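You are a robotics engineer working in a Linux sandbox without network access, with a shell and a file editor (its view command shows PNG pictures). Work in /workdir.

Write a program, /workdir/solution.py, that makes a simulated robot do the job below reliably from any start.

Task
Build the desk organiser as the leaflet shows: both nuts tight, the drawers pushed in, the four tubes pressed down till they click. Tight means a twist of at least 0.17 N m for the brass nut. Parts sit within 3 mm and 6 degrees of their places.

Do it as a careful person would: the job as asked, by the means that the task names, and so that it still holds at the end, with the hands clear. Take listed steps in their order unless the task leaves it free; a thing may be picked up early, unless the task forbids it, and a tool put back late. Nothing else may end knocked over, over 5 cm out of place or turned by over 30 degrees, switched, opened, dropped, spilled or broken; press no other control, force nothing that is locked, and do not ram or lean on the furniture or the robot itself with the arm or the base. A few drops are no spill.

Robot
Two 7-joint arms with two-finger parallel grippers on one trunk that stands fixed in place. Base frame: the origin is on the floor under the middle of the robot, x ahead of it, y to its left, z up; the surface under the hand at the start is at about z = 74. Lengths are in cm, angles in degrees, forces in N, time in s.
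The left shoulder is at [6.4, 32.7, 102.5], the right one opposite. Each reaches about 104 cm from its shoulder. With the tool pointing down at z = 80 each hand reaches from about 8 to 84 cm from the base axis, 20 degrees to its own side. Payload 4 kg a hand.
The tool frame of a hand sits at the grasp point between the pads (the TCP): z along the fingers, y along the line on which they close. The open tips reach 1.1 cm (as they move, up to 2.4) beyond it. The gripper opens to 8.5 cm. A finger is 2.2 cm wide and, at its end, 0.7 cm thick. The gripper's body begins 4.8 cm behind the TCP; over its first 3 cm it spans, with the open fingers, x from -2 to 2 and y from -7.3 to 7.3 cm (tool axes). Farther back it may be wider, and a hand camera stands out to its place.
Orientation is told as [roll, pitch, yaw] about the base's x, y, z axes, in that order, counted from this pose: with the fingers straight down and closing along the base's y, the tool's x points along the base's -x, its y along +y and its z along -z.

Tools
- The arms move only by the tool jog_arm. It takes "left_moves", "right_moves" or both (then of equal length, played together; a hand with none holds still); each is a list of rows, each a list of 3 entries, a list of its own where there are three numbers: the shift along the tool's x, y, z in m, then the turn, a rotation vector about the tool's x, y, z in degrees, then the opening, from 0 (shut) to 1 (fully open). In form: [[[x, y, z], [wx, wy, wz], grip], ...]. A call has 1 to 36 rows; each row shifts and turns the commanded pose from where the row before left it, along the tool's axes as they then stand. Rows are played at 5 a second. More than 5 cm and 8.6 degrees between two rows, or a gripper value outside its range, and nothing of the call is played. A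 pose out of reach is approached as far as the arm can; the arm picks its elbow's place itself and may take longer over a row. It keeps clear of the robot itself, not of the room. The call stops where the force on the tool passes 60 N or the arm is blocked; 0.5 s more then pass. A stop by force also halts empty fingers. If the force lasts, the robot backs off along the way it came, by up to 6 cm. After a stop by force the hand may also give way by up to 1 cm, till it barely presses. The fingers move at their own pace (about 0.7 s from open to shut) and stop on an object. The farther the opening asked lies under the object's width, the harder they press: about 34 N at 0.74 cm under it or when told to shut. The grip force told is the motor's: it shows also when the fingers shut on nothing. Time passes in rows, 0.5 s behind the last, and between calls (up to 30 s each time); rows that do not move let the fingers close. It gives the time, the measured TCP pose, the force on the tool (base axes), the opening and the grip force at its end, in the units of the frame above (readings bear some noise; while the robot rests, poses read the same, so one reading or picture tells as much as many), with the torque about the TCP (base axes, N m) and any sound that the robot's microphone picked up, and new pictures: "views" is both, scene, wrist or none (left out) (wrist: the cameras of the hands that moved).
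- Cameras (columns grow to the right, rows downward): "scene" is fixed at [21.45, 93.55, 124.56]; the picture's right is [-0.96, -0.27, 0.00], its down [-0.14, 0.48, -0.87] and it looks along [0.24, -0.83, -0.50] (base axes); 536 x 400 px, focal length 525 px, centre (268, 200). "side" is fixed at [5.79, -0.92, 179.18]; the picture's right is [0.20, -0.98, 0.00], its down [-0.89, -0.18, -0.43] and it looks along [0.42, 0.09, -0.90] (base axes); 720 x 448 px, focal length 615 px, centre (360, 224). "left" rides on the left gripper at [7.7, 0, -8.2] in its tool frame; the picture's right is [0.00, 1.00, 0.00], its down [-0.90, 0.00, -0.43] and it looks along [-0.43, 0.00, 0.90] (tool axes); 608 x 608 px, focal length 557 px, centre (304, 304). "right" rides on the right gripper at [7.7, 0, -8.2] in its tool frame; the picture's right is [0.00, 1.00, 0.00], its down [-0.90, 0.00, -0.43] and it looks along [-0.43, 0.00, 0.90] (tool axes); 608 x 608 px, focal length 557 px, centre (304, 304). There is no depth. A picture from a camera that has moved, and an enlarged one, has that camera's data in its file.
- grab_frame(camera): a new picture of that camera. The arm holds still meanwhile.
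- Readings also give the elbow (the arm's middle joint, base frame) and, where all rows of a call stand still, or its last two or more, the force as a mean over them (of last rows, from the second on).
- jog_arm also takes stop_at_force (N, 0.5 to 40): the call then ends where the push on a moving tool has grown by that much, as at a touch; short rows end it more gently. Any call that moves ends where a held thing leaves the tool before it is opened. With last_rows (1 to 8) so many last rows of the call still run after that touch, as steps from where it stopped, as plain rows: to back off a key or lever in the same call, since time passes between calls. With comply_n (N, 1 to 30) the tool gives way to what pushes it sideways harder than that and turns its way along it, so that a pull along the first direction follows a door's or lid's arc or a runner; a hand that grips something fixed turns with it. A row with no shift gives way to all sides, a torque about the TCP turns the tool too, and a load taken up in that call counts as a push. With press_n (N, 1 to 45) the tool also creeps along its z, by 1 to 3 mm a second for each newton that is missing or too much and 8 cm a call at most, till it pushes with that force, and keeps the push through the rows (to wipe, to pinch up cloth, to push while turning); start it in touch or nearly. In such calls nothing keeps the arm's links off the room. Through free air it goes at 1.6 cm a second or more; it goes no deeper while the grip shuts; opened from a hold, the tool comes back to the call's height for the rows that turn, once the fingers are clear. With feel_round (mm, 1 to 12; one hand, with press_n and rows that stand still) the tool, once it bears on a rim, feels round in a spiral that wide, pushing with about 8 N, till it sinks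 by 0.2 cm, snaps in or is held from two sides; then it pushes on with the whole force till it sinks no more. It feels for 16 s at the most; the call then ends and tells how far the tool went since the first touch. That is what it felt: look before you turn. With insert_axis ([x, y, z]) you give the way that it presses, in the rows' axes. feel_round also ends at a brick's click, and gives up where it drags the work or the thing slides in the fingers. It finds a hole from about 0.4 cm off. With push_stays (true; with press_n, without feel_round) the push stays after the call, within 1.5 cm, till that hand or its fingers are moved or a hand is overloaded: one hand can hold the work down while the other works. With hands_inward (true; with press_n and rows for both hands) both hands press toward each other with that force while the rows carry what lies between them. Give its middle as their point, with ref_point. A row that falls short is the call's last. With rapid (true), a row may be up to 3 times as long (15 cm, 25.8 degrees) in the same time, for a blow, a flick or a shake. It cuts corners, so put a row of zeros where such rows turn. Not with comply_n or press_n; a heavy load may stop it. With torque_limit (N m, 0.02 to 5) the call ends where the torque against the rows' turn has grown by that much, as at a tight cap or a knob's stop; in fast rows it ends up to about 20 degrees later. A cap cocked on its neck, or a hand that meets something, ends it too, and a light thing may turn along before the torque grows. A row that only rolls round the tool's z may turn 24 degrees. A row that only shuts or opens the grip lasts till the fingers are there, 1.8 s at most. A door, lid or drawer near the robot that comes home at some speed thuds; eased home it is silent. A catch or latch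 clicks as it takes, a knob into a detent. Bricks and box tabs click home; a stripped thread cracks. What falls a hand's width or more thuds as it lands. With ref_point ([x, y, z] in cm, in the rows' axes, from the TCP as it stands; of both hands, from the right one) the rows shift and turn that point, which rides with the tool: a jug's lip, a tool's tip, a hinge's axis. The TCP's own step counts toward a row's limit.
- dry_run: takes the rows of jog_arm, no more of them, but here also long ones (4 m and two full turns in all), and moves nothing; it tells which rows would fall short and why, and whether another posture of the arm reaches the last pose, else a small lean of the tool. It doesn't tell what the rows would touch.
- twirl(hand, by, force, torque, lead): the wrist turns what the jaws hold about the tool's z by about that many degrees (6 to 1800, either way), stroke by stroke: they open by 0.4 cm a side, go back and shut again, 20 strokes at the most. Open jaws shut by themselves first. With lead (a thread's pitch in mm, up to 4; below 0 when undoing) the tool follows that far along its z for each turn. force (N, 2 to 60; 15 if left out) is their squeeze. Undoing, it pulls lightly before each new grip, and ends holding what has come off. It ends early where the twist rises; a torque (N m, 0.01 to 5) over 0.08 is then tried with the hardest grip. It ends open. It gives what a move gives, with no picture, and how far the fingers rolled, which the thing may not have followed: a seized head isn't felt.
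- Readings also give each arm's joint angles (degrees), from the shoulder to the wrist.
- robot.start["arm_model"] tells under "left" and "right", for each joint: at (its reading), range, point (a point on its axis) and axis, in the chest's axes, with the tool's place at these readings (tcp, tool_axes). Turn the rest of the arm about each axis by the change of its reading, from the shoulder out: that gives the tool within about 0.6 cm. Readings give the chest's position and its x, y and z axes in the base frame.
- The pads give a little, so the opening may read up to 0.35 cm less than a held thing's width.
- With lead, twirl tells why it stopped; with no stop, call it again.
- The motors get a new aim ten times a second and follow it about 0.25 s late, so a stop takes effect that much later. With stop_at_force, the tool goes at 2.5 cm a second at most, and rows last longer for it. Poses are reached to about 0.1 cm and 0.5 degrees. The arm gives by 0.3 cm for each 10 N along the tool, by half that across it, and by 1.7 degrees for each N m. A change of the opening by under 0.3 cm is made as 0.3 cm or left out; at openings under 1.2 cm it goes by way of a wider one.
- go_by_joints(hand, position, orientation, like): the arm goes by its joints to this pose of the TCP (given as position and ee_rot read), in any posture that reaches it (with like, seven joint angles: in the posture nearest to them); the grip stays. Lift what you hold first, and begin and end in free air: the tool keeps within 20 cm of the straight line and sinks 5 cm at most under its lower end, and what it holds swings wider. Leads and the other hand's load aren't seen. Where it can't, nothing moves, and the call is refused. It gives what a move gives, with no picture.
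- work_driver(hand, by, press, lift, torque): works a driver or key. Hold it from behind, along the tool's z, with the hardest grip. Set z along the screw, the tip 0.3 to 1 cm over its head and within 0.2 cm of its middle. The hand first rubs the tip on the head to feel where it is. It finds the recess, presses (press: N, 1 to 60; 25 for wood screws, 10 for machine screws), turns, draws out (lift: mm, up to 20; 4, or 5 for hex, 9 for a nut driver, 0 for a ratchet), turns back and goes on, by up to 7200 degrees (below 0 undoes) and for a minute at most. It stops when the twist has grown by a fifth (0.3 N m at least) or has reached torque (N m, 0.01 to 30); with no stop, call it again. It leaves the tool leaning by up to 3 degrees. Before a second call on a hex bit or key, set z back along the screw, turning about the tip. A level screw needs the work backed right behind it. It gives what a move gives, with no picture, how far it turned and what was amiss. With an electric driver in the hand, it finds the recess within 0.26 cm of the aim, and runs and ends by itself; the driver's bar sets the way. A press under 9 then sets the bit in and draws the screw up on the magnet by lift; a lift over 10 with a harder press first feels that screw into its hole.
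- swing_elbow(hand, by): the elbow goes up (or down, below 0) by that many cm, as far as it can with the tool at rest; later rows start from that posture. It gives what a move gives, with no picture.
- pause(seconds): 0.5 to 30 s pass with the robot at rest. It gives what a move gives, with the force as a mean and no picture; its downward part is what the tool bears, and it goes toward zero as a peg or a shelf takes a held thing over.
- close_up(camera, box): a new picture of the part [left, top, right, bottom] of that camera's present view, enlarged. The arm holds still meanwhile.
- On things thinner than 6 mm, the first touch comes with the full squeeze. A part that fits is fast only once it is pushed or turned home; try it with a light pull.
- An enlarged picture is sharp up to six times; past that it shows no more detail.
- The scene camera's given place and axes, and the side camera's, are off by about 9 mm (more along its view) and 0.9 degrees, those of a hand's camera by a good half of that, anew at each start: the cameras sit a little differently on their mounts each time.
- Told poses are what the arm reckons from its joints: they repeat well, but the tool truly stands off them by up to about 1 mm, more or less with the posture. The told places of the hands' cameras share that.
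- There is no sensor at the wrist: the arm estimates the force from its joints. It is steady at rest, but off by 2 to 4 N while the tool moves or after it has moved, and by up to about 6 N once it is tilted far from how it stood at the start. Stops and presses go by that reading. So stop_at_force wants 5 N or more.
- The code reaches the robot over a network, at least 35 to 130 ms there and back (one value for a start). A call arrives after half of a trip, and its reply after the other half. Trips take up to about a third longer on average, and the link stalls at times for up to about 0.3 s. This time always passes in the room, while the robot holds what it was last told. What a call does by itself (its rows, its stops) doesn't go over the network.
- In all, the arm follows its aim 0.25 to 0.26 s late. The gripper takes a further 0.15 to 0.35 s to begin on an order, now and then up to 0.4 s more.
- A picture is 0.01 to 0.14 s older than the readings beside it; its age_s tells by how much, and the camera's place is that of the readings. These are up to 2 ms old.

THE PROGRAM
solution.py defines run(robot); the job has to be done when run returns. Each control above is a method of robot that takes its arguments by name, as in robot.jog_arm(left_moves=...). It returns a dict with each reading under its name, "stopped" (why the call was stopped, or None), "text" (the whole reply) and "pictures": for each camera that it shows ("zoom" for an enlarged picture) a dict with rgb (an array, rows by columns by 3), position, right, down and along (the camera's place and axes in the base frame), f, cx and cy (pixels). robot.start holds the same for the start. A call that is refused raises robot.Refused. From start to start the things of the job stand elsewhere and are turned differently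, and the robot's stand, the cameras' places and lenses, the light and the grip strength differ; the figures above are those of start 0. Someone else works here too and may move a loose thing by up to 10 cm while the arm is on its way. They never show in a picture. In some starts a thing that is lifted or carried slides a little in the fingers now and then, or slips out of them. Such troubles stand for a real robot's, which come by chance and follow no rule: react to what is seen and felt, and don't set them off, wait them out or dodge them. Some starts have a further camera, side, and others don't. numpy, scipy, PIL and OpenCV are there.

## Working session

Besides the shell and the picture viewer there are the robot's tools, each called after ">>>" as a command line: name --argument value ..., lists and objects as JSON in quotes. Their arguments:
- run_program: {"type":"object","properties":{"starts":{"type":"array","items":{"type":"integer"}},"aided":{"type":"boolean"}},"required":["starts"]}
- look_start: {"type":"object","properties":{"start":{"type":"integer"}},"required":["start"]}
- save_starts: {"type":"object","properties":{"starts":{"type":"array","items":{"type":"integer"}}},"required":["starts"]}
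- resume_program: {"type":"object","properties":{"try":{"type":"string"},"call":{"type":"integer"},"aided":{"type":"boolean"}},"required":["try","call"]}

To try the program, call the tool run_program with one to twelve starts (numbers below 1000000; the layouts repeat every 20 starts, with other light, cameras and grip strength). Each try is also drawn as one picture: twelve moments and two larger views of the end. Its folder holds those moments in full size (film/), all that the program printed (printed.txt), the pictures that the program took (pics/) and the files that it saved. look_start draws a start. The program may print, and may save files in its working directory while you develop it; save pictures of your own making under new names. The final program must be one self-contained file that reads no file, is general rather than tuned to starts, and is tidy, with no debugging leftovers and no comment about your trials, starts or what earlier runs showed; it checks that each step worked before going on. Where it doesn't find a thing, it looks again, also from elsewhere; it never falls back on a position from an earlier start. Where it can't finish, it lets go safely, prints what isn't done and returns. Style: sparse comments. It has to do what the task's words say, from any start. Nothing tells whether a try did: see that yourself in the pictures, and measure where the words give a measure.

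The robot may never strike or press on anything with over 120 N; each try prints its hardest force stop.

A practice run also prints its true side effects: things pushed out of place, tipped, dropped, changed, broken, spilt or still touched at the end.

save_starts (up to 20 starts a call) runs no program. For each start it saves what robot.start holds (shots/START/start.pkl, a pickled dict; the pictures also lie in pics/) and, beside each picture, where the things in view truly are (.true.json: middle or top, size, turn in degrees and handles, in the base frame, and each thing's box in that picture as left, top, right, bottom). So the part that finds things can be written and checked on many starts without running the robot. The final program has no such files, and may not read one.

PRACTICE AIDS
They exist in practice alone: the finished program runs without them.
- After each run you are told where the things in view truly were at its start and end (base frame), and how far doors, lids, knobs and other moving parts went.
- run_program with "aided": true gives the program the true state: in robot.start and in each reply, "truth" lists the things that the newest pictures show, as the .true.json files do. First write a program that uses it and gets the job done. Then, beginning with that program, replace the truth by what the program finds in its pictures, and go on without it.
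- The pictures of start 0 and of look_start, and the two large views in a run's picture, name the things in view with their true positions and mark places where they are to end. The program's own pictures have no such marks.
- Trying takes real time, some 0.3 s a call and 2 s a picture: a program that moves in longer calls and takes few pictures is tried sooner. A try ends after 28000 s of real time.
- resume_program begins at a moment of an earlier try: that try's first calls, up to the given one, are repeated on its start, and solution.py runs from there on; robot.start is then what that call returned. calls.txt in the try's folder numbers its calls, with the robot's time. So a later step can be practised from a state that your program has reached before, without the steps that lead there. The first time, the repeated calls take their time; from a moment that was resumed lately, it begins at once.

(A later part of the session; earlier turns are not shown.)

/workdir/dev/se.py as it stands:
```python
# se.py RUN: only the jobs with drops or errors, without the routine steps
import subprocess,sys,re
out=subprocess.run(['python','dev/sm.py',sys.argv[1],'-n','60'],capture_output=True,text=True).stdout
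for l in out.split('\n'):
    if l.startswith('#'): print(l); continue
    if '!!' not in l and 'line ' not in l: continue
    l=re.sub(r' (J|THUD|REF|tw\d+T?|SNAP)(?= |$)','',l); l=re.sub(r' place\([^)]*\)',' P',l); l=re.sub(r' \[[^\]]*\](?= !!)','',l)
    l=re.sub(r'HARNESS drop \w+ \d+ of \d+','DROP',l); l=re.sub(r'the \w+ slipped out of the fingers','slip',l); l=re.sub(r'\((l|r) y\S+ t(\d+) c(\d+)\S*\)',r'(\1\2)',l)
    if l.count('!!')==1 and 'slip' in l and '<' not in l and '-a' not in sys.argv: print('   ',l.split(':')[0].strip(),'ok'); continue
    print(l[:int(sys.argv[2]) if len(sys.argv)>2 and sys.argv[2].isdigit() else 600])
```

```bash
cd /workdir && cat src/g_grasps.py
```

```text
class Grasp:
    """A way to hold a part: the tips end depth beyond the point, and the pads' middle lies aside of it."""

    def __init__(self, point, closing, approach, depth, width, spare, cost=0.0, fine=True, aside=0.0):
        R = np.array([np.cross(closing, approach), closing, approach]).T
        self.point = np.array(point, float)
        self.tool = Pose(self.point + R @ vec(aside, 0, depth - tip_reach(width)), R)
        self.width, self.opening, self.cost, self.fine = width, min(width + spare, FULL_OPENING), cost, fine


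def leaning(point, closing, approach, leans, depth, width, spare, cost=0.0, fine=True, aside=0.0):
    """Grasps that lean about the closing line, each with the camera on either side."""
    return [Grasp(point, way * closing, turn(closing, lean) @ approach, depth, width, spare, cost, fine, way * aside)
            for lean in leans for way in (1, -1)]


def by_edges(point, closing, width, aside=0.0):
    """Grasps on a plate that lies flat."""
    return [g for face in (Y, -Y) for depth, spare, cost in ((0.24, 1.4, 1), (0.05, 0.8, 5))
            for g in leaning(point, closing, face, (0, 20, -20), depth, width, spare, cost, False, aside)]


def by_tab(x, length):
    return [g for face in (1, -1) for depth, cost in ((0.24, 6), (0.08, 9)) for lean, aside in ((0, 0.9), (15, 0.95), (-15, 1.0))
            for g in leaning((x, 0, -0.35), face * X, face * Y, (lean,), depth, length, 1.0, cost, False, -aside)]


@functools.lru_cache(maxsize=None)
def grasps(kind):
    few, many = (0, 15, -15, 30, -30), (0, 15, -15, 30, -30, 42, -42)
    if kind == "wall":
        found = (leaning((0, 0, 2.4), Y, -Z, many, 0.8, 0.6, 1.8) + leaning((3.2, 0, 2.4), Y, -Z, (20, 35, 50), 0.6, 0.6, 1.8, 2)
                 + by_edges((0, 0, 2.1), Z, 4.2) + by_edges((-2.8, 0, 2.1), Z, 5.8) + by_tab(2.8, 2.0))
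    elif kind == "cheek":
        found = (leaning((0, 0, 2.2), Y, -Z, many, 0.7, 0.6, 1.0) + leaning((0, 0, 3.4), Y, -Z, few, 0.3, 0.6, 1.0, 3)
                 + leaning((1.0, 0, 3.0), Y, -Z, (20, 35, 50), 0.7, 0.6, 1.0, 1.5)
                 + leaning((1.3, 0, 3.6), Y, -Z, (8, 18, 30), 0.3, 0.6, 1.0, 6)
                 + by_edges((0, 0, 1.3), X, 4.2) + by_tab(0, 2.4))
    elif kind == "divider":
        found = (leaning((0, 0, 5.4), Y, -Z, many, 0.7, 0.6, 1.8) + leaning((2.8, 0, 5.4), Y, -Z, (20, 35, 50), 0.6, 0.6, 1.8, 2)
                 + by_edges((-3.2, 0, 3.75), Z, 7.5, 0.5) + by_tab(0, 5.0))
    elif kind == "deck":
        found = leaning((0, 0, 5.6), Y, -Z, few, 0.7, 0.6, 2.4)
    elif kind == "drawer":
        found = [g for lean in (-45, -90) for g in leaning(KNOB + 0.5 * X, Y, X, (lean,), 0.35, 1.38, 1.6, 2, False, -0.55)]
        for side in (1, -1):
            found += (leaning((-2.4, 4.33 * side, 2.5), Y, -Z, (0, -15), 0.7, 0.4, 1.6)
                      + leaning((-4.29, 2.3 * side, 2.5), X, -Z, (0,), 0.7, 0.44, 1.6, 0.5)
                      + leaning((4.28, 0.5 * side, 3.0), X, -Z, (-45 * side,), 0.5, 0.4, 1.6, 1, False)
                      + leaning((0, 4.33 * side, 3.0), Y, -Z, (-45,), 0.5, 0.4, 1.6, 1, False)
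                      + leaning((0, 4.33 * side, 1.96), Z, -side * Y, (0,), 0.8, 3.87, 1.6, 2, False)
                      + leaning((-4.29, 2.6 * side, 1.96), Z, X, (0,), 0.8, 3.87, 1.6, 2, False))
    elif kind == "reel":
        found = (leaning((0, 0, 0), X, -Z, (0, 12, -12), 0.7, 4.8, 1.4) + leaning((0, 0, 1.6), Y, -Z, (0,), 0.25, 1.9, 1.2, 2)
                 + leaning((0, 0, 0), X, -Z, (30, 45, 60), 0.4, 4.8, 1.4, 1, False))
    elif kind == "nut":
        found = ([g for depth, cost in ((0.4, 3), (0.68, 0)) for lean in (0, 1.5, 3.5)
                  for g in leaning((0, 0, 0.9), Y, -Z, (lean,), depth, 2.45, 1.3, cost + 0.5 * lean)]
                 + leaning((0, 0, 0.9), Y, -Z, (15,), 0.3, 2.45, 1.3, 3, False)
                 + leaning((0, 0, 0.9), Y, -Z, (42, 50), 0.2, 2.45, 1.3, 0, False, 0.25)
                 + leaning((0, 0, 0.9), Y, -Z, (90,), 0.4, 2.45, 0.9, 2, False)
                 + leaning((0, 0, 0.9), Y, -Z, (120, 125), 0.15, 2.45, 1.3, 0, False, -0.76))
    else:
        length = TUBE_LENGTHS[kind]
        found = (leaning((0, 0, length - 1.8), Y, -Z, (0, 15, 28), 0.9, 2.95, 1.0)
                 + leaning((0, 0, 1.3), Y, -Z, (90, 105), 0.9, 2.95, 1.6, 0, False)
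                 + leaning((0, 0, 1.3), Y, -Z, (90,), 0.35, 2.95, 0.8, 1, False)
                 + [g for z, cost in ((1.3, 1.5), (length / 2, 4), (length - 1.3, 4))
                    for g in leaning((0, 0, z), turn(Z, 7.5) @ Y, -Z, (90,), 0.28, 2.95, 0.7, cost, False)]
                 + leaning((0, 0, length / 2 - 0.4), Z, -X, (0,), 0.6, length + 0.8, 1.4, 4, False))
    return [g for g in found if room_between(gripper(g.opening), g.tool, SHAPES[kind], Pose()) > 0.1]


def pinches(kind):
    """The lines along which the fingers can close on a part: point, direction and width."""
    more = {"wall": [((4.4, 0, 2.1), Z, 4.2), ((4.3, 0, 3.5), Y, 0.6), ((0, 0, 3.5), Y, 0.6)],
            "cheek": [((0, 0, 1.8), Z, 5.2), ((1.4, 0, 0.7), Y, 0.6)],
            "divider": [((4, 0, z), Y, 0.6) for z in (0.8, 3, 5.4)] + [((x, 0, z), Y, 0.6) for x in (0, 2.8) for z in (0.8, 6.7)],
            "deck": [((x, y, 0.45), Z, 0.9) for x in (-4.6, 4.6) for y in (-5, 0, 5)] + [((0, 0, 7), Y, 0.6)],
            "nut": [((0, 0, 0.7), Z, 1.4)], "reel": [((0, 0, 0), Y, 3.9)]}.get(kind, [])
    lines = [(g.point, g.tool.R[:, 1], g.width) for g in grasps(kind)] + more
    return sorted({(tuple(point), tuple(abs(closing).round()), width) for point, closing, width in lines})


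@functools.lru_cache(maxsize=None)
def likenesses(kind):
    """The turns that leave a part as it is."""
    half = Pose(R=turn(Z, 180))
    if kind in ROUND:
        spins = [Pose(R=turn(ROUND[kind], a)) for a in range(0, 360, 15)]
        return spins + [half @ s for s in spins] if kind == "reel" else spins
    if kind == "wall":
        over = Pose(WALL_HEIGHT * Z, turn(Y, 180))
        return [Pose(), half, over, half @ over]
    return [Pose(), half] if kind in ("cheek", "divider") else [Pose()]


def nearest_likeness(kind, pose, near):
    return min((pose @ like for like in likenesses(kind)), key=lambda p: p.gap(near)[1])


def squared_up(kind, pose):
    """The same pose of a round part, spun so that a level grasp is among its likenesses."""
    if kind not in ROUND:
        return pose
    axis, level = pose.R @ ROUND[kind], np.cross(Z, pose.R @ ROUND[kind])
    if norm(level) < 0.15:
        return pose
    mine = pose.R @ (X if kind == "reel" else Y)
    return Pose(pose.p, turn(axis, np.degrees(np.arctan2(np.cross(mine, level) @ axis, mine @ level))) @ pose.R)


class Stance:
    """A hand at a part that lies, or is to lie, at a pose."""

    def __init__(self, hand, grasp, pose, cost):
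        self.hand, self.grasp, self.pose, self.cost = hand, grasp, pose, cost
        self.tool = pose @ grasp.tool
        self.hover = hand.eased(self.tool.along(-HOVER))

    def reachable(self):
        return angle(self.tool.R[:, 2], -Z) < 25 or self.hand.can_go(self.hover, [self.tool], 92)


HOVER = 6.5


class Planner:
    """Finds stances that the arms reach and that keep the grippers off everything else."""

    def __init__(self, world, hands):
        self.world, self.hands = world, hands

    def stances(self, kind, poses, hand, grasp, skip, most=1):
        options = [p @ like for p in poses for like in likenesses(kind)]
        options = sorted(((hand.strain(p @ grasp.tool), i) for i, p in enumerate(options)), key=lambda o: o[0]), options
        found = []
        for strain, i in options[0]:
            if strain == np.inf or (len(found) >= most and strain + grasp.cost > found[most - 1].cost):
                break
            stance = Stance(hand, grasp, options[1][i], strain + grasp.cost)
            if hand.strain(stance.hover) == np.inf:
                continue
            room = self.room(stance, skip)
            if room > 0.1:
                stance.cost += 3 * max(0.55 - room, 0) / 0.45
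                found = sorted(found + [stance], key=lambda s: s.cost)
        return found[:most]

    def room(self, stance, skip):
        grasp, tool = stance.grasp, stance.tool
        room = self.world.room(gripper(grasp.opening), tool, skip)
        for shape, pose in ((gripper(grasp.width), tool), (gripper(grasp.opening), tool.along(-2)),
                            (gripper(grasp.opening), stance.hover), (gripper(grasp.opening), stance.hover.up(4))):
            if room > 0.1:
                room = min(room, self.world.room(shape, pose, skip))
        return room

    def picks(self, thing, pose=None):
        pose = squared_up(thing.kind, pose or thing.pose)
        return [s for hand in self.hands for grasp in grasps(thing.kind)
                for s in self.stances(thing.kind, [pose], hand, grasp, [thing], 3 if pose.tilt < 100 else 10)]

    def last_resorts(self, thing):
        """Stances with the fingers at any lean about their closing line, bred for room; best first."""
        rng, kind = np.random.default_rng(0), thing.kind
        holds = list(itertools.product(self.hands, (1, -1), pinches(kind), likenesses(kind)))

        def rated(hold, lean, depth, aside, spin):
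            hand, way, (point, closing, width), like = hold
            at, depth, aside = thing.pose @ like @ Pose(R=turn(ROUND.get(kind, 0 * Z), spin)), np.clip(depth, 0.05, 0.7), np.clip(aside, -0.85, 0.85)
            down = turn(closing, lean) @ unit(np.cross(closing, np.cross(closing, at.R[2])))
            grasp = Grasp(point, way * np.array(closing), down, depth, width, 0.8, 0, False, aside)
            stance = Stance(hand, grasp, at, hand.strain(at @ grasp.tool) + 0.3 / depth + 2 * abs(aside))
            room = -9 if stance.cost + hand.strain(stance.hover) == np.inf else min(
                room_between(gripper(grasp.opening), grasp.tool, thing.shape, Pose()), self.room(stance, [thing]))
            return min(room, 0.4) - 0.02 * stance.cost, room, stance, hold, vec(lean, depth, aside, spin)

        scatter = vec(25, 0.3, 0.6, 8)
        seeds = [rated(holds[rng.integers(len(holds))], *(vec(0, 0.4, 0, 0) + scatter * rng.normal(size=4))) for _ in range(2500)]
        found = []
        for best in sorted(seeds, key=lambda s: -s[0])[:16]:
            for share in np.geomspace(0.4, 0.08, 50):
                best = max(best, rated(best[3], *(best[4] + share * scatter * rng.normal(size=4))), key=lambda s: s[0])
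            found.append(best)
        return [stance for _, room, stance, *_ in sorted(found, key=lambda s: -s[0]) if room > 0.1]

    def direct(self, thing, picks, goals, fine=True):
        """Pairs of stances in which one hand takes the thing to one of the goals, best first."""
        pairs, places = [], {}
        for pick in sorted(picks, key=lambda s: s.cost):
            key = pick.hand, pick.grasp
            if (pick.grasp.fine or not fine) and not (len(pairs) > 5 and pick.cost > pairs[5][0]):
                if key not in places:
                    places[key] = self.stances(thing.kind, goals, *key, [thing], 3)
                pairs += [(pick.cost + place.cost + pick.tool.gap(place.tool)[1] / 150, pick, place)
                          for place in places[key] if pick.reachable and (fine or place.reachable)]
                pairs.sort(key=lambda p: p[0])
        return [p[1:] for p in pairs]

    def presses(self, thing, shift):
        """Ways for the shut fingertips to take the thing along, best first: hand, tool pose, and whether on its top."""
        shape, way, across, tips = thing.shape, unit(shift), unit(np.cross(Z, shift)), []
        hull = thing.pose @ shape.hull - thing.middle
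        for share in () if thing.seat else (0, 0.3, -0.3):
            spot = thing.pose @ (shape.middle + share * (shape.high - shape.low) * np.eye(3)[np.argmax(shape.high - shape.low)])
            column = spot + np.outer(np.arange(6, -3, -0.1), Z)
            top = column[np.argmax(clearance(shape.prisms, thing.pose.inv @ column) < 0.05)]
            tips.append((top, True, 6 * abs(share) + 5 * (thing.kind in ROUND or np.ptp(hull[:, 2]) > 2.5)))
        for aside, share in itertools.product((0, 2, -2, 4, -4) if thing.seat else (0, 0.6, -0.6), (0.25, 0.55)):
            z = hull[:, 2].min() + share * min(np.ptp(hull[:, 2]), 1.0 if thing.seat else 2.7)
            band = (hull @ way)[(abs(hull @ across - aside) < 1.3) & (hull[:, 2] > z)]
            if len(band):
                tips.append((thing.middle + (band.min() - 1.5) * way + aside * across + z * Z, False, 1 + 2 * abs(aside) + share))
        options = []
        for (tip, on_top, cost), hand, yaw, pitch in itertools.product(tips, self.hands, range(0, 360, 30), (0, 8, -8, 20, -20)):
            tool = tool_pose(tip, heading(way) + yaw, pitch).along(-tip_reach(0))
            options.append((hand.strain(tool) + hand.strain(tool.shifted(shift)) + cost, hand, tool, on_top))
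        for cost, hand, tool, on_top in sorted(options, key=lambda o: o[0]):
            path = [tool.shifted(k * shift).up(0.1 * on_top) for k in (0, 1, 0.5, 0.25, 0.75)] + [tool.along(-2), tool.along(-HOVER)]
            if (cost < np.inf and all(self.world.room(gripper(0), pose, [thing]) > 0.18 for pose in path)
                    and (on_top or room_between(gripper(0), tool, shape, thing.pose) > 0.15)):
                yield hand, tool, on_top

    def clearings(self, thing, centre):
        """Shifts over the table near its centre: how much the thing has to climb on each, and its pose at the end."""
        def rise(shift):
            return next((up for up in np.arange(-1.5, 2, 0.25)
                         if self.world.room(thing.shape, thing.pose.shifted(shift).up(up), [thing]) > 0), 2)

        options = []
        for way in (turn(Z, a) @ X for a in range(0, 360, 30)):
            climbs = np.cumsum(np.maximum(np.diff([rise(k * way) for k in range(11)]), 0))
            for length in (3, 5, 7, 10):
                end = self.world.settled(thing.kind, thing.pose.shifted(length * way), [thing])
                if norm((end.p - centre)[:2]) < max(norm((thing.pose.p - centre)[:2]), 25):
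                    blocked = self.world.room(thing.shape, end.up(0.2), [thing]) < 0
                    options.append((climbs[length - 1] + length / 25 + 0.3 * blocked, length * way, end))
        return sorted(options, key=lambda o: o[0])

    def meetings(self, kind, pick, places, spot):
        """Stances of both hands in which the other hand takes the part over for one of the places, best first."""
        giver, a, found = pick.hand, pick.grasp.tool, []
        for place, like in itertools.product([p for p in places if p.hand is not giver], likenesses(kind)):
            taker, grasp, b = place.hand, place.grasp, like @ place.grasp.tool
            down, across = unit(a.R[:, 2] + b.R[:, 2]), unit(a.R[:, 2] - b.R[:, 2])
            if not 50 < angle(a.R[:, 2], b.R[:, 2]) < 125:
                continue
            for yaw, lean in itertools.product((0, 25, -25), (0, -20)):
                R = (turn(Z, yaw) @ turn(Y, lean) @ np.array([-Z, -giver.sign * Y, -giver.sign * X]).T
                     @ np.array([down, across, np.cross(down, across)]))
                pose = Pose(spot - R @ SHAPES[kind].middle, R)
                cost = giver.strain(pose @ a) + taker.strain(pose @ b) + place.cost + abs(yaw) / 100
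                if cost < np.inf:
                    found.append((cost, Stance(giver, pick.grasp, pose, 0), Stance(taker, grasp, pose @ like, 0), place))
        for _, give, take, place in sorted(found, key=lambda f: f[0]):
            if all(room_between(gripper(p), give.tool.along(-i), gripper(q), take.tool.along(-j)) > 0.35
                   for p, i, q, j in ((give.grasp.width, 0, take.grasp.opening, 0), (give.grasp.opening, 0, take.grasp.width, 0),
                                      (give.grasp.width, 0, take.grasp.opening, 3), (give.grasp.opening, 3, take.grasp.width, 0))):
                yield give, take, place
```

```bash
cd /workdir && cat src/h_eyes.py src/f_world.py
```

```text
# Views of the table: the spot from the floor's middle, the distance, the yaw and the pitch.
LOOKS = [[(-8, 28, 44, 0, 10), (-5, 31, 34, -50, 5), (-7, -31, 44, 0, 10), (4, -33, 44, 45, 5)],
         [(-14, 29, 34, 40, 10), (-12, -34, 38, -30, 10), (8, -32, 38, 0, 15)]]


class Eyes:
    """Moving about over the table, and keeping the world up to date."""

    def __init__(self, robot):
        self.robot, self.world = robot, World()
        self.hands = self.left, self.right = Hand(robot, "left"), Hand(robot, "right")
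        self.floor = self.deck = self.home = self.spare = None

    def other(self, hand):
        return self.right if hand is self.left else self.left

    def headroom(self, hand, start, goal):
        """The TCP's height at which the hand and its load pass over what stands between the two poses."""
        points = gripper(hand.width).corners
        if hand.load:
            points = np.vstack([points, hand.held @ hand.load.shape.corners])
        path = [start] + between(start, goal, step=3)
        points = np.vstack([points @ p.R.T for p in path])
        points = points[np.argsort(-np.hypot(*points[:, :2].T))]
        reach, low = np.hypot(*points[:, :2].T) + (3 if hand.load else 10), np.minimum.accumulate(points[:, 2])
        need = self.world.table - low[-1]
        for thing in self.world.things:
            hull = thing.pose @ thing.shape.hull
            gaps = np.min([np.hypot(*(hull - p.p)[:, :2].T) for p in path], axis=0)
            over = np.searchsorted(-reach, -gaps)
            if thing.kind != "leaflet":
                need = (hull[:, 2] - low[over - 1])[over > 0].max(initial=need)
        return need + 2.0

    def go(self, hand, goal, then=(), alone=True):
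        if alone:
            self.park(self.other(hand))
        hand.go(goal, then, self.headroom(hand, hand.aim, goal))

    def park(self, hand):
        spot = vec(26, 56 * hand.sign, 106)
        if norm(hand.aim.p - spot) > 3:
            upright = aligning(hand.aim.R[:, 2], -Z) @ hand.aim.R
            level = tool_pose(spot, heading(-upright[:, 0]))
            try:
                self.go(hand, level, alone=False)
            except Trouble:
                self.go(hand, tool_pose(spot), alone=False)

    def look_at(self, hand, target, distance, yaw=0.0, pitch=0.0):
        for more in range(0, 16, 3):
            pose = hand.eased(view_pose(target, distance + more, yaw, pitch), target, 69)
            if self.world.room(gripper(FULL_OPENING), pose) > 1.4:
                break
        self.go(hand, pose)
        return hand.look()

    def looker(self, spot):
        """The free hand that is nearer to the spot, with its fingers out of the way."""
        hand = min(self.hands, key=lambda h: norm(h.arm.shoulder - spot) + 1000 * bool(h.load))
        hand.set_opening(FULL_OPENING)
        return hand

    def watch(self, busy, target, bearing):
        """Brings the free hand's camera to look at the busy hand's work, from about that bearing on its own side."""
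        hand, options = self.other(busy), []
        for yaw, pitch, distance in itertools.product(range(20, 111, 15), (-30, -20, -10, 0), (31, 35, 39, 44)):
            pose = view_pose(target, distance, self.floor.pose.yaw - hand.sign * yaw, pitch)
            options.append((hand.strain(pose) + ((pitch + 28) / 14) ** 2 + ((yaw - bearing) / 25) ** 2 + distance / 6, pose))
        for cost, pose in sorted(options, key=lambda o: o[0]):
            if (cost < np.inf and room_between(gripper(FULL_OPENING), pose, gripper(busy.width), busy.pose, 7) > 6
                    and self.world.room(gripper(FULL_OPENING), pose) > 1.4 and hand.can_go(pose, [], 92)):
                hand.set_opening(FULL_OPENING)
                self.go(hand, pose, alone=False)
                return hand
        raise Trouble(f"the {hand.side} camera cannot look at the work")

    def in_the_way(self, loads=True):
        """The grippers and what they hold, as blockers."""
        return ([(gripper(h.width), h.pose, 0.15) for h in self.hands]
                + [(h.load.shape, h.pose @ h.held, 0.12) for h in self.hands if h.load and loads])

    def survey(self):
        world = self.world
        world.things.clear()
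        for hand in self.hands:
            hand.set_opening(FULL_OPENING)
            hand.move(hand.aim.at_height(max(hand.aim.p[2], 104)))
        self.find_floor_and_deck()
        flats, heights = [self.floor, self.deck], []
        for hand in self.hands:
            middle = (self.floor.middle + self.deck.middle) / 2 + vec(0, 3 * hand.sign, -3.5)
            mine = []
            for yaw, pitch in ((0, -8), (-65, 0), (-20, 25), (55, 0), (25, -15), (-40, 10), (80, 10)):
                mine.append(self.look_at(hand, middle, 36, yaw * hand.sign, pitch))
                if len(mine) >= 4:
                    hand.mount, poses, agreed = calibrate(hand.mount, mine, flats)
                    if agreed >= 4:
                        break
            else:
                raise Trouble(f"the {hand.side} camera's pictures do not agree")
            hand.white = white_of([v.rgb for v in mine])
            for thing, pose in zip(flats, poses):
                thing.pose = pose
            heights.append(poses[0].p[2])
            world.table = np.mean(heights)
        self.home, self.spare, self.floor.seat = self.floor.pose.p, self.deck.pose.p, Pose()
        world.add("leaflet", flat(*(self.floor.pose.p + 11.5 * X)))
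        self.take_stock()

    def find_floor_and_deck(self):
        for hand, target in ((self.left, (50, 2)), (self.right, (48, -14)), (self.left, (48, 20)), (self.right, (62, 0))):
            view = self.look_at(hand, vec(*target, self.world.table), 52, 0, 5)
            for kind in ("deck", "floor"):
                if not self.world.all(kind):
                    fits = self.world.find(kind, [view], (20, -45), (85, 45), yaws=(-45, 45), loose=True)
                    if fits and fits[0].quality > 0.62 and fits[0].count > 250:
                        self.world.add(kind, flat(*fits[0].pose.p[:2], self.world.table, fits[0].pose.yaw))
            if self.world.all("floor") and self.world.all("deck"):
                self.floor, self.deck = self.world.all("floor") + self.world.all("deck")
                return
        raise Trouble("the floor and the deck were not found")

    def take_stock(self):
        """Looks over both sides of the table, and from further places while something is missing."""
        base, views = vec(*self.floor.pose.p[:2], self.world.table + 2), []
        for looks in LOOKS:
            for hand in self.hands:
                hand.set_opening(FULL_OPENING)
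                views += [self.look_at(hand, base + vec(x, y, 0), *rest) for x, y, *rest in looks if y * hand.sign > 0]
            if self.stock(views):
                break

    def stock(self, views):
        """Enters the boards and the loose parts that the pictures show; tells whether all are there."""
        world, middle, worst = self.world, self.floor.pose.p[:2], 1.0
        world.things = [t for t in world.things if t.seat or t.kind in ("deck", "leaflet")]
        for low, high in (((-32, 10), (22, 52)), ((-32, -52), (22, -10))):
            pose = world.find_board(views, middle + low, middle + high)
            if pose:
                world.add("board", pose)
        for leaflet in world.all("leaflet"):
            leaflet.pose = world.find_leaflet(views, middle + (8, -45), middle + (28, 45)) or leaflet.pose
        for kind, count in KIT.items():
            for loose in (False, True):
                missing = count - len(world.all(kind))
                for fit in world.find(kind, views, middle - (30, 52), middle + (26, 48), count=missing, loose=loose) if missing else ():
                    world.add(kind, fit.pose).sure = fit.quality > SURE and fit.pose.tilt < 10
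                    worst = min(worst, fit.quality)
        return worst > 0.55 and all(len(world.all(kind)) == count for kind, count in {**KIT, "board": 2}.items())

    def seek(self, kind, near=None):
        """Looks for a loose part: round where it was last, then over the whole table."""
        def look(spot, distance, ways, reach, least):
            hand = self.looker(spot)
            views = [self.look_at(hand, spot, distance, yaw * hand.sign, pitch) for yaw, pitch in ways]
            return next(iter(self.world.find(kind, views, spot[:2] - reach, spot[:2] + reach, loose=True, least=least)), None)

        size, fits = max(SHAPES[kind].radius - 6, 0), []
        spots = [(self.floor.pose.p + vec(x, y, 0), 42) for x, y in ((-8, 0), (-7, 29), (-8, -30), (8, -36), (8, 10), (-12, -44))]
        for spot, distance in spots if near is None else [(near, 33 + size), *spots]:
            spot = vec(*spot[:2], self.world.table + 2)
            fit = look(spot, distance, ((10, 15), (-50, 15)), distance / 2, 0.38)
            middle = fit and fit.pose @ fit.shape.middle
            if fit and (distance > 35 or fit.quality < 0.85 or norm((middle - spot)[:2]) > 7):
                fit = look(middle, 30 + size, ((0, 15), (-55, 0), (55, 0)), 4, SEEN)
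            fits += [fit] if fit else []
            if fit and fit.quality > SURE:
                break
        if not fits:
            raise Trouble(f"no loose {kind} is to be seen")
        fit = max(fits, key=lambda f: f.quality)
        thing = self.world.add(kind, fit.pose)
        self.world.update_near(thing, fit.views)
        return thing

    def look_again(self, thing, shift=0.0):
        self.world.things.remove(thing)
        return self.seek(thing.kind, thing.middle + shift)

    def fix_base(self, view):
        """Finds the organiser again in a picture."""
        world, extra = self.world, self.in_the_way()
        fit = world.fit_organiser(self.floor.pose, [view], extra)
        if fit.support < 0.8:
            fits = [world.fit_organiser(pose, [view], extra, 0.25) for pose in shoves(view, fit.shape, self.floor.pose, fit.blockers)]
            best = max(fits + [world.fit_organiser(fit.pose, [view], extra, slack=4)], key=lambda f: f.support)
            fit = best if best.support > fit.support + 0.05 else fit
        if fit.support < 0.62 or fit.count < 20:
            raise Lost("the organiser is not where it was")
        self.move_base(fit.pose)

    def find_base(self):
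        """Looks for the organiser round where it was last."""
        last, top = self.floor.pose, next((t for t in self.world.all("deck") if t.seat), self.floor)
        spots = lifted(grid(last.p[:2] - 13, last.p[:2] + 13, 1.0), last.p[2])
        hand = self.looker(last.p)
        for yaw, pitch in ((0, 5), (45, 10), (-45, 10)):
            view = self.look_at(hand, last.p + 3 * Z, 44, yaw, pitch)
            found = search(view, top.shape, top.seat, last.yaw + np.arange(-35, 36, 3.5), spots, 1.0)
            fits = [self.world.fit_organiser(pose @ top.seat.inv, [view], reach=0.8) for _, pose in found[:4]]
            fit = max(fits, key=lambda f: f.support, default=None)
            if fit and fit.support > 0.72:
                return self.move_base(self.world.fit_organiser(fit.pose, [view]).pose)
        raise Trouble("the organiser is not to be seen")

    def move_base(self, pose):
        self.floor.pose = pose
        for thing in self.world.things:
            if thing.seat:
                thing.pose = pose @ thing.seat


def resting(kind, axis=X, degrees=0.0):
    R = turn(axis, degrees)
    return Pose((0, 0, -(SHAPES[kind].corners @ R[2]).min()), R)


# How things may rest: the pose on their support, the period of the yaw, the search step, and whether in a slot.
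RESTS = {
    "floor": [(Pose(), 360, 1.0, False)],
    "deck": [(rest, 360, 1.0, False) for rest in (Pose(), Pose((ROD_TOP - 0.5) * Z), resting("deck", Y, -40), resting("deck", Y, 40))],
    "reel": [(Pose(1.6 * Z), 180, 0.45, True), (resting("reel"), 180, 0.45, False),
             (resting("reel", X, 63.5), 360, 0.45, False), (resting("reel", X, 90), 0, 0.45, False)],
    "nut": [(Pose(), 0, 0.3, False), (resting("nut", X, 180), 0, 0.3, False), (resting("nut", Y, 90), 360, 0.3, False)],
    "drawer": [(Pose(), 360, 0.7, False)] + [(resting("drawer", *r), 360, 0.7, False)
                                             for r in ((X, 90), (X, -90), (Y, 90), (X, 180))],
    **{kind: [(Pose(), 180, 0.35, True), (resting(kind, X, 90), period, 0.5, False)]
       for kind, period in (("wall", 180), ("cheek", 360), ("divider", 360))},
    **{kind: [(Pose(), 0, 0.45, True), (resting(kind, Y, 90), 360, 0.5, False), (resting(kind, X, 180), 0, 0.45, False)]
       for kind in TUBE_LENGTHS},
}
KIT = {"divider": 1, "reel": 1, "drawer": 2, "wall": 3, "cheek": 2, "blue": 1, "pink": 1, "green": 1, "yellow": 1, "nut": 2}
PLATFORMS = {"board": BOARD_TOP, "floor": FLOOR_TOP, "deck": DECK_THICKNESS}
ROUND = {"nut": Z, "reel": Y, **{kind: Z for kind in TUBE_LENGTHS}}
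SEEN, SURE, CERTAIN, FINE = 0.5, 0.66, 0.78, 0.25
PAD_LINES = [((-1.07, 0.01, -0.6), (-1.07, 0.01, -2.2)), ((-0.5, 0, -0.04), (0.55, 0, -0.04)), ((1.02, 0.2, -0.24), (1.02, 0.55, -0.24))]


def lookalikes(kind):
    """The turns that leave most of a part's outline as it is."""
    height = {"nut": 1.8, "drawer": 3.93, "divider": 7.5, "cheek": 4.4, **TUBE_LENGTHS}.get(kind)
    spins = [Pose(R=turn(Z, a)) for a in {"drawer": (90, 180, 270), "deck": (180,)}.get(kind, ())]
    return spins + [Pose(height * Z, turn(Y, 180)) @ s for s in [Pose(), *spins] if height]


class Thing:
    def __init__(self, kind, pose):
        self.kind, self.shape, self.pose = kind, SHAPES[kind], pose
        self.seat, self.sure = None, True

    @property
    def middle(self):
        return self.pose @ self.shape.middle


def grid(low, high, step):
    return np.stack(np.meshgrid(*(np.arange(a, b + 1e-6, step) for a, b in zip(low, high))), -1).reshape(-1, 2)


def overlap(a, pose_a, b, pose_b):
    if norm(pose_a @ a.middle - pose_b @ b.middle) > a.radius + b.radius:
        return False
    inner = (pose_b.inv @ pose_a) @ (a.skin[:, :3] - 0.15 * a.skin[:, 3:])
    return (clearance(b.prisms, inner) < 0.1).mean() > 0.3


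def distinct(fits, count, least):
    """The best fits that are not in each other's way."""
    kept = []
    for fit in sorted(fits, key=lambda f: -f.quality):
        pairs = [(fit.shape, fit.pose, k.shape, k.pose) for k in kept]
        if len(kept) < count and fit.quality > least and not any(room_between(*p) < -0.15 or overlap(*p) for p in pairs):
            kept.append(fit)
    return kept


class World:
    """What is known of the things on the table; a thing in a hand is not among them."""

    def __init__(self):
        self.table, self.things = 74.0, []

    def all(self, kind):
        return [t for t in self.things if t.kind == kind]

    def add(self, kind, pose):
        self.things.append(Thing(kind, pose))
        return self.things[-1]

    def blockers(self, skip=()):
        return [(t.shape, t.pose, -0.03 if t.kind in PLATFORMS else 0.05)
                for t in self.things if t not in skip and t.kind != "leaflet"]

    def level(self, spots, skip=()):
        """The height of what a thing would rest on at these spots."""
        z = np.full(len(spots), self.table)
        for t in self.things:
            if t.kind in PLATFORMS and t not in skip:
                local = (t.pose.inv @ lifted(spots, t.pose.p[2]))[:, :2]
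                on = ((local > t.shape.low[:2]) & (local < t.shape.high[:2])).all(1)
                z[on] = np.maximum(z[on], t.pose.p[2] + PLATFORMS[t.kind])
        return z

    def room(self, shape, pose, skip=()):
        """The least gap to the other things; flat supports count as a little farther, as their height is well known."""
        gaps = [(pose @ shape.corners)[:, 2].min() - self.table + 0.08]
        gaps += [room_between(shape, pose, t.shape, t.pose) + 0.08 * (t.kind in PLATFORMS) for t in self.things if t not in skip]
        return min(gaps)

    def taken(self, kind, pose, skip):
        """Whether a known thing already fills this place."""
        return any(overlap(SHAPES[kind], pose, t.shape, t.pose)
                   for t in self.things if t not in skip and t.kind not in PLATFORMS and t.kind != "leaflet")

    def fit(self, kind, pose, views, skip=(), extra=(), reach=0.4, slack=1.0):
        spin = 0.3 if kind in ROUND and pose.tilt < 10 else 4
        prior = spread((0.6, 0.6, 0.15 * slack), (slack, slack, spin), pose.R.T)
        if kind in ROUND:
            prior[3:, 3:] += 10 * np.outer(ROUND[kind], ROUND[kind])
        return Fit(SHAPES[kind], pose, views, prior, self.blockers(skip) + list(extra), reach)

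    def settled(self, kind, pose, skip=()):
        """The nearest pose in which the thing rests squarely on what is under it."""
        shape = SHAPES[kind]
        if kind in ROUND:
            axis = pose.R @ ROUND[kind]
            up = np.sign(axis[2]) * axis if abs(axis[2]) > 0.7 else unit(Z - axis[2] * axis)
        else:
            up = max(np.vstack([pose.R.T, -pose.R.T]), key=lambda a: a[2])
        R = aligning(up, Z) @ pose.R
        p = pose @ shape.middle - R @ shape.middle
        heights = [-(shape.corners @ R[2]).min()] + [r.p[2] for r, *_, slotted in RESTS[kind] if slotted]
        level = self.level((pose @ shape.middle)[None, :2], skip)[0]
        return Pose((*p[:2], min(level + np.array(heights), key=lambda z: abs(z - p[2]))), R)

    def refit(self, kind, pose, views, skip=(), extra=()):
        """Fits a loose thing anew; it counts as resting squarely unless the pictures tell against that."""
        free = self.fit(kind, pose, views, skip, extra, slack=3)
        square = self.fit(kind, self.settled(kind, free.pose, skip), views, skip, extra, 0.25, 0.15)
        return square if square.support > free.support - 0.08 else free

    def right_way_round(self, kind, fit, skip):
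        """The fit itself, or that of a lookalike pose if it matches clearly better."""
        def merit(f):
            corners = f.pose @ f.shape.corners
            sunk = self.level((f.pose @ f.shape.middle)[None, :2], skip)[0] - corners[:, 2].min() if kind == "nut" else 0
            # An upturned drawer shows no edge that an upright one lacks.
            upturned = kind == "drawer" and f.pose.tilt > 150
            return f.quality + 0.15 * f.marks + 0.03 * (f is fit) - 0.13 * upturned - 0.6 * np.clip(sunk - 0.15, 0, 0.3)

        return max([fit] + [self.fit(kind, fit.pose @ twin, fit.views, skip, reach=0.25) for twin in lookalikes(kind)], key=merit)

    def organiser(self):
        """The floor with what is built in, and the other things as blockers."""
        built = [t for t in self.things if t.seat]
        plates = [t for t in built if t.kind in ("floor", "wall", "deck", "cheek", "divider")]
        shape = Assembly([(t.shape, t.seat) for t in plates], [(t.shape, t.seat) for t in built if t not in plates])
        return shape, self.blockers(built)

    def fit_organiser(self, pose, views, extra=(), reach=0.4, slack=1.0):
        shape, blockers = self.organiser()
        prior = spread((0.6, 0.6, 0.06 * slack), (0.15 * slack, 0.15 * slack, 2), pose.R.T)
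        return Fit(shape, pose, views, prior, blockers + list(extra), reach, flat(*pose.p[:2], self.table, pose.yaw))

    def find(self, kind, views, low, high, skip=(), yaws=None, count=1, loose=False, least=SEEN):
        """Up to count fits of a kind of thing whose middle lies between low and high, best first."""
        shape, fits = SHAPES[kind], []
        for rest, period, step, slotted in RESTS[kind]:
            spots = grid(low, high, step)
            spots = lifted(spots, self.table if kind in PLATFORMS else self.level(spots, skip))
            for t in self.things:
                if t not in skip and t.kind not in PLATFORMS and t.kind != "leaflet":
                    spots = spots[clearance(t.shape.prisms, t.pose.inv @ (spots + 0.3 * Z)) > 0.1]
            pitch = np.degrees(1.2 * step / shape.radius)
            turns = np.arange(0, period or 1, pitch)
            if slotted:
                spots = spots[spots[:, 2] > self.table + 0.5]
                turns = [t.pose.yaw for t in self.things if t.kind in ("board", "floor")] if period else turns
            elif yaws is not None:
                turns = np.arange(yaws[0], yaws[1], pitch)
            poses = [f for view in views for f in search(view, shape, rest, turns, spots, step, count + 2, loose)]
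            tried = []
            for _, pose in sorted(poses, key=lambda f: -f[0]):
                if len(tried) < 4 * count + 4 and not self.taken(kind, pose, skip) and not any(
                        norm(pose.p - p.p) < step and (not period or abs(wrap(pose.gap(p)[1], period)) < 12) for p in tried):
                    tried.append(pose)
                    fits.append(self.fit(kind, pose, views, skip, reach=0.8 * step, slack=1 + 4 * loose).discount())
            kept = distinct(fits, count, SEEN)
            if len(kept) == count and kept[-1].quality > CERTAIN:
                break
        if loose and len(views) > 1 and not (len(kept) == count and kept[-1].quality > 0.85):
            for fit in sorted(fits, key=lambda f: -f.quality)[:3 + count]:
                showing = [v for v in views if v.inside(v.project(fit.pose @ shape.middle))] or views
                pose = tumble(showing, shape, fit.pose)
                if not self.taken(kind, pose, skip) and (pose @ shape.corners)[:, 2].min() > self.table - 0.5:
                    fits.append(self.fit(kind, pose, views, skip, reach=0.25, slack=5).discount())
                    fits[-1].support -= 0.04
        return [self.right_way_round(kind, fit, skip) for fit in distinct(fits, count, least)]

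    def update_near(self, thing, views):
        """Finds the loose parts round a thing anew, as it may have knocked them."""
        for other in [t for t in self.things if t.kind in KIT and not t.seat and t is not thing]:
            if room_between(thing.shape, thing.pose, other.shape, other.pose, 2.5) < 2.5:
                fits, spot = [self.fit(other.kind, other.pose, views, [other], slack=3)], other.middle[:2]
                if fits[0].support < 0.75:
                    fits += self.find(other.kind, views, spot - 4, spot + 4, [other], loose=True, least=0.45)
                best = max(fits, key=lambda f: f.support)
                if best.support > 0.55 and best.count > 30:
                    other.pose = best.pose
                other.sure &= best.support > 0.75

    def best_cover(self, spots, marks, half):
        """The oblong of this half size that holds most of the marks on a fine grid: their share, and its pose."""
        marks = np.float32(marks).reshape(-1, int((spots[:, 1] == spots[0, 1]).sum()))
        window, best = lifted(grid((-22, -22), (22, 22), FINE), 0), []
        for yaw in range(-30, 31, 2):
            inside = np.clip((half - abs(window @ turn(Z, yaw))[:, :2]).min(1) + 0.5, 0, 1)
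            kernel = np.float32(inside / inside.sum()).reshape(round(44 / FINE) + 1, -1)
            cover = cv2.filter2D(marks, -1, kernel, borderType=cv2.BORDER_CONSTANT)
            best.append((cover.max(), flat(*spots[cover.argmax(), :2], self.table, yaw)))
        return max(best, key=lambda b: b[0])

    def find_board(self, views, low, high):
        """The tray that the parts come on, from the patch of its colour."""
        shape, spots = SHAPES["board"], lifted(grid(low, high, FINE), self.table + BOARD_TOP)
        patch = np.any([view.sample(view.paint("board") > 0.7, spots) > 0 for view in views], axis=0)
        cover, pose = self.best_cover(spots, patch, shape.high[:2])
        if cover < 0.35:
            return None
        pose = Fit(shape, pose, views, spread((1, 1, 0.01), (0.01, 0.01, 2)), self.blockers(), 1.0).pose
        return flat(*pose.p[:2], self.table, pose.yaw)

    def find_leaflet(self, views, low, high):
        """The standing leaflet, from the dark line at its foot."""
        spots, disc = lifted(grid(low, high, FINE), self.table), np.ones((9, 9), np.uint8)
        lines = [cv2.morphologyEx(np.log(view.smooth[..., 1]), cv2.MORPH_BLACKHAT, disc) > 0.12 for view in views]
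        marks = np.array([view.sample(cv2.dilate(np.uint8(line), disc[:5, :5]), spots) for view, line in zip(views, lines)])
        cover, pose = self.best_cover(spots, (marks > 0).sum(0) / ((marks >= 0).sum(0) + 0.5), vec(0, 21))
        return pose if cover > 0.4 else None


def pad_outline(opening):
    """Edge rows along the silhouette of both fingertips, as the hand's camera sees them."""
    h, tip, rows = opening / 2, tip_reach(opening), []
    for side, (a, b) in itertools.product((1, -1), PAD_LINES):
        a, b = (vec(x, side * (h + y), tip + z) for x, y, z in (a, b))
        rows += [np.r_[a + t * (b - a), unit(b - a), X, Z, 0] for t in np.linspace(0, 1, 8)]
    return np.array(rows)


def calibrate(mount, views, things):
    """The camera's place on the hand, and the flat things' poses, from the fingertips and from views from several sides."""
    poses, pads = [t.pose for t in things], pad_outline(FULL_OPENING)
    still, brightest = copy.copy(views[0]), np.max([v.smooth for v in views], axis=0)
    for reach in (0, 0, 30, 5, 3):
        sights, rough = [], not reach
        for view, (i, thing) in itertools.product(views, enumerate(things)):
            view.camera, pose = view.tool @ mount, poses[i]
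            if rough:
                spots = lifted(grid((pose @ thing.shape.middle)[:2] - 2.5, (pose @ thing.shape.middle)[:2] + 2.5, 0.5), pose.p[2])
                pose = next((p for _, p in search(view, thing.shape, Pose(), pose.yaw + vec(-1.5, 0, 1.5), spots, 0.5, 1, True)), pose)
            fit = Fit(thing.shape, pose, [view], spread((1, 1, 1), (1, 1, 2)), reach=0.5 if rough else 0.25)
            if fit.quality > 0.7 and fit.count > 120:
                noise = np.linalg.inv(fit.information) + np.diag([0.05] * 3 + [0.1] * 3) ** 2
                sights.append((view.tool, view.camera.inv @ fit.pose, i, np.linalg.cholesky(np.linalg.inv(noise)).T))
        # The wide search must not see the edges within the dark fingers.
        still.camera, still.smooth = mount, np.maximum(brightest, np.float32(0.55 * still.white + 12) * (reach > 9))
        targets, normals, weights = still.find_edges(pads, Pose(), reach or 1)

        def unpack(x):
            return CAMERA.nudged(x[:6]), [flat(a, b, x[6], yaw) for a, b, yaw in x[7:].reshape(-1, 3)]

        def misses(x):
            still.camera, at = unpack(x)
            return np.concatenate([x[:6] / np.repeat((0.9, 0.5), 3), (x[6:] - first[6:]) / 5,
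                                   ((targets - still.project(pads[:, :3])) * normals).sum(1) * weights * bool(reach) / 2]
                                  + [w @ (tool @ still.camera @ seen).offset(at[i]) for tool, seen, i, w in sights])

        first = np.concatenate([CAMERA.offset(mount), poses[0].p[2:]] + [np.r_[p.p[:2], p.yaw] for p in poses])
        x = least_squares(misses, first, loss="soft_l1", f_scale=1.5).x
        mount, poses = unpack(x)
    for view in views:
        view.camera = view.tool @ mount
    fingers, others = np.split(abs(misses(x)[len(x):]), [len(pads)])
    good = (others.reshape(-1, 6).max(1) < 3) & (((fingers < 0.7) & (weights > 0.3)).mean() > 0.75)
    return mount, poses, len({id(s[0]) for s, ok in zip(sights, good) if ok})
```

```bash
cd /workdir && cat src/d_parts.py | head -150; python dev/se.py 032_start1004 170 | tail -25
```

```text
ALONG_X = np.array([Y, Z, X]).T
ALONG_Y = np.array([X, Z, -Y]).T


def oblong(x0, x1, y0, y1):
    return np.array([[x0, y0], [x1, y0], [x1, y1], [x0, y1]], float)


def circle(radius, x=0.0, y=0.0, n=32):
    a = np.arange(n) * 2 * np.pi / n
    return np.c_[x + radius * np.cos(a), y + radius * np.sin(a)]


def rounded(x0, x1, y0, y1, r):
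    arcs = circle(r, n=24)[np.arange(25) % 24]
    centres = [(x1 - r, y1 - r), (x0 + r, y1 - r), (x0 + r, y0 + r), (x1 - r, y0 + r)]
    return np.vstack([arcs[6 * i:6 * i + 7] + c for i, c in enumerate(centres)])


def mirrored(half):
    return np.array(half + [(-x, y) for x, y in half[::-1]], float)


def walk(outline, spacing):
    """Points along a closed outline, with the direction and the number of the side at each."""
    sides = np.roll(outline, -1, 0) - outline
    lengths = np.linalg.norm(sides, axis=1)
    n = max(int(lengths.sum() / spacing), 12)
    s = (np.arange(n) + 0.5) * lengths.sum() / n
    i = np.searchsorted(np.cumsum(lengths), s)
    return outline[i] + unit(sides[i]) * (s - np.cumsum(lengths)[i] + lengths[i])[:, None], unit(sides[i]), i


def lifted(points, z):
    return np.c_[points, np.full(len(points), z)]


class Prism:
    """A convex outline drawn out from low to high along the third of the axes."""

    def __init__(self, outline, low, high, paint="wood", axes=np.eye(3), sharp=True):
        self.outline = cv2.convexHull(np.float32(outline))[:, 0].astype(float)
        self.low, self.high, self.paint, self.axes, self.sharp = low, high, paint, axes, sharp
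        sides = unit(np.roll(self.outline, -1, 0) - self.outline)
        self.flanks = lifted(np.c_[sides[:, 1], -sides[:, 0]], 0)
        self.normals = np.vstack([self.flanks, Z, -Z]) @ axes.T
        self.offsets = np.r_[(self.flanks[:, :2] * self.outline).sum(1), high, -low]
        self.corners = np.vstack([lifted(self.outline, low), lifted(self.outline, high)]) @ axes.T

    def distance(self, points):
        return (points @ self.normals.T - self.offsets).max(1)

    def hides(self, eye, points, margin):
        rate = (points - eye) @ self.normals.T
        room = self.offsets + margin - self.normals @ eye
        t = room / np.where(abs(rate) < 1e-9, 1e-9, rate)
        enter, leave = np.where(rate < 0, t, 0).max(1), np.where(rate >= 0, t, 1).min(1)
        return enter < leave

    def edges(self, spacing):
        """Rows of point, direction, the normals of both faces, and kind (1: an outline, 2: a hole's rim, 3: a crease)."""
        points, along, i = walk(self.outline, spacing)
        rows = [np.c_[lifted(points, z), lifted(along, 0), self.flanks[i], np.tile(n, (len(i), 1)), 0 * i]
                for z, n in ((self.low, -Z), (self.high, Z))]
        count = max(1, int((self.high - self.low) / spacing))
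        for corner, a, b in zip(self.outline, self.flanks, np.roll(self.flanks, 1, 0)):
            rows.append([np.r_[corner, z, Z, a, b, a @ b > 0.88]
                         for z in self.low + (np.arange(count) + 0.5) / count * (self.high - self.low)])
        rows = np.vstack(rows)
        return np.c_[(rows[:, :12].reshape(-1, 3) @ self.axes.T).reshape(-1, 12), rows[:, 12]]

    def skin(self, spacing):
        """Rows of point and normal on the faces."""
        def ticks(a, b):
            n = max(1, round((b - a) / spacing))
            return a + (np.arange(n) + 0.5) / n * (b - a)

        points, _, i = walk(self.outline, spacing)
        rows = [np.c_[lifted(points, z), self.flanks[i]] for z in ticks(self.low, self.high)]
        grid = np.array(list(itertools.product(*map(ticks, self.outline.min(0), self.outline.max(0)))))
        grid = grid[(grid @ self.flanks[:, :2].T - self.offsets[:-2]).max(1) < -0.05]
        rows += [np.c_[lifted(grid, z), np.tile(n, (len(grid), 1))] for z, n in ((self.low, -Z), (self.high, Z))]
        return (np.vstack(rows).reshape(-1, 3) @ self.axes.T).reshape(-1, 6)


def box(x0, x1, y0, y1, z0, z1, paint="wood", sharp=True):
    return Prism(oblong(x0, x1, y0, y1), z0, z1, paint, sharp=sharp)


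def plate(outline, paint="wood"):
    return Prism(outline, -0.3, 0.3, paint, ALONG_Y)


class Shape:
    """Prisms with holes (outline, height, facing), sampled for edges and colours."""

    def __init__(self, prisms, holes=(), spacing=0.25, grain=0.6, creases=False):
        self.prisms, self.members = prisms, [(self, Pose())]
        self.corners = np.vstack([p.corners for p in prisms])
        self.low, self.high = self.corners.min(0), self.corners.max(0)
        self.middle = (self.low + self.high) / 2
        self.radius = np.linalg.norm(self.corners - self.middle, axis=1).max()
        edges, skin, self.paints = [np.zeros((0, 13))], [], []
        for prism in prisms:
            others = [p for p in prisms if p is not prism]
            if prism.sharp:
                e = prism.edges(spacing)
                across = 0.03 * (e[:, 6:9] - e[:, 9:12]) * (1 - e[:, 12:])
                edges.append(e[(clearance(others, e[:, :3] + across) > -0.005)
                               & (clearance(others, e[:, :3] - across) > -0.005)])
                for flank, end in ((e[:, 6:9], e[:, 9:12]), (e[:, 9:12], e[:, 6:9])) if creases else ():
                    inner = ((clearance(others, e[:, :3] + 0.03 * (flank + end)) < 0) & (e[:, 12] == 0)
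                             & (clearance(others, e[:, :3] + 0.03 * (flank - end)) > 0))
                    edges.append(np.c_[e[:, :6], flank, -end, 0 * e[:, 12] + 3][inner])
            s = prism.skin(grain)
            s = s[clearance(others, s[:, :3] + 0.03 * s[:, 3:]) > 0]
            for outline, _, _ in holes:
                if prism.paint == "wood":
                    s = s[Prism(outline, -99, 99).distance(s[:, :3]) > 0.15]
            skin.append(s)
            self.paints += [prism.paint] * len(s)
        for outline, z, facing in holes:
            points, along, i = walk(outline, spacing / 1.5)
            inward = lifted(np.c_[-along[:, 1], along[:, 0]], 0)
            edges.append(np.c_[lifted(points, z), lifted(along, 0), inward, np.tile(facing * Z, (len(i), 1)), 0 * i + 2])
        self.edges, self.skin, self.paints = np.vstack(edges), np.vstack(skin), np.array(self.paints)
        self.hull = np.vstack([self.skin[:, :3], self.corners] + [p.edges(grain)[:, :3] for p in prisms if len(p.outline) < 9])

    def distance(self, points, horizon):
        near = points[((points > self.low - horizon) & (points < self.high + horizon)).all(1)]
        return float(clearance(self.prisms, near).min(initial=horizon))


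class Assembly:
    """Several (shape, pose) that move as one; only those shown are sampled, but all hide what is behind them."""

    def __init__(self, shown, others):
        def placed(rows, pose, n):
            turned = (rows[:, 3:n].reshape(-1, 3) @ pose.R.T).reshape(len(rows), -1)
            return np.c_[pose @ rows[:, :3], turned, rows[:, n:]]

        self.edges = np.vstack([placed(s.edges, pose, 12) for s, pose in shown])
        self.skin = np.vstack([placed(s.skin, pose, 6) for s, pose in shown])
        self.paints = np.concatenate([s.paints for s, _ in shown])
        self.members, self.middle, self.radius = shown + others, shown[0][0].middle, shown[0][0].radius


def room_between(a, pose_a, b, pose_b, horizon=1.5):
# 032_start1004 Not done: outer cheek, reel END 3584s cpu1264
   [c62] right wall: pick(l15) P DROP !!c78 slip | <21 fit divid s0.58 c0.58 n537> pick(l15) P
    [c120] middle wall ok
    [c199] left wall ok
    [c280] deck ok
    [c346] left nut ok
    [c423] right nut ok
   [c645] yellow tube: pick(l15) P DROP !!c660 slip | pick(r15) <152 find yello s0.69 c0.93 n93> PASS P
   [c730] blue tube: pick(l0) P DROP !!c744 slip | <163 find blue s0.68 c0.92 n168> pick(r1) PASS P
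   [c815] pink tube: pick(l15) P DROP !!c831 slip | ['stopped in row 3 (left hand): the held thing left the tool; the commanded pose is now the measured !!c834 the left h
   [c893] outer cheek: pick(l0) P DROP !!c905 slip | DRAG lift False [58. 31. 75.] 9 !!c927 no way to hold the outer cheek was found |
   [c927] divider: pick(l29) !!c928 the left hand does not reach [64. 28. 88.] | pick(l46) P DROP !!c943 slip | ['stopped in row 3 (left hand): the held thing left the to
   [c1056] outer cheek: pick(l25) setdown(l25) DRAG lift True [50. 36. 76.] 52 pick(l0) setdown(l4) DRAG lift True [41. 12. 74.] 90 pick(l4) setdown(l6) DRAG lift True [4
   [c1224] outer cheek: pick(r0) setdown(r1) DRAG lift True [40. 9. 74.] 90 pick(l2) setdown(l3) DRAG lift True [40. 7. 74.] 88 pick(l3) setdown(l4) DRAG lift True [40. 9
   [c1383] outer cheek: pick(l4) setdown(l5) DRAG lift True [42. 9. 74.] 86 pick(l2) setdown(l3) DRAG lift True [40. 9. 74.] 88 DRAG lift False [40. 9. 74.] 89 DRAG cheek
```

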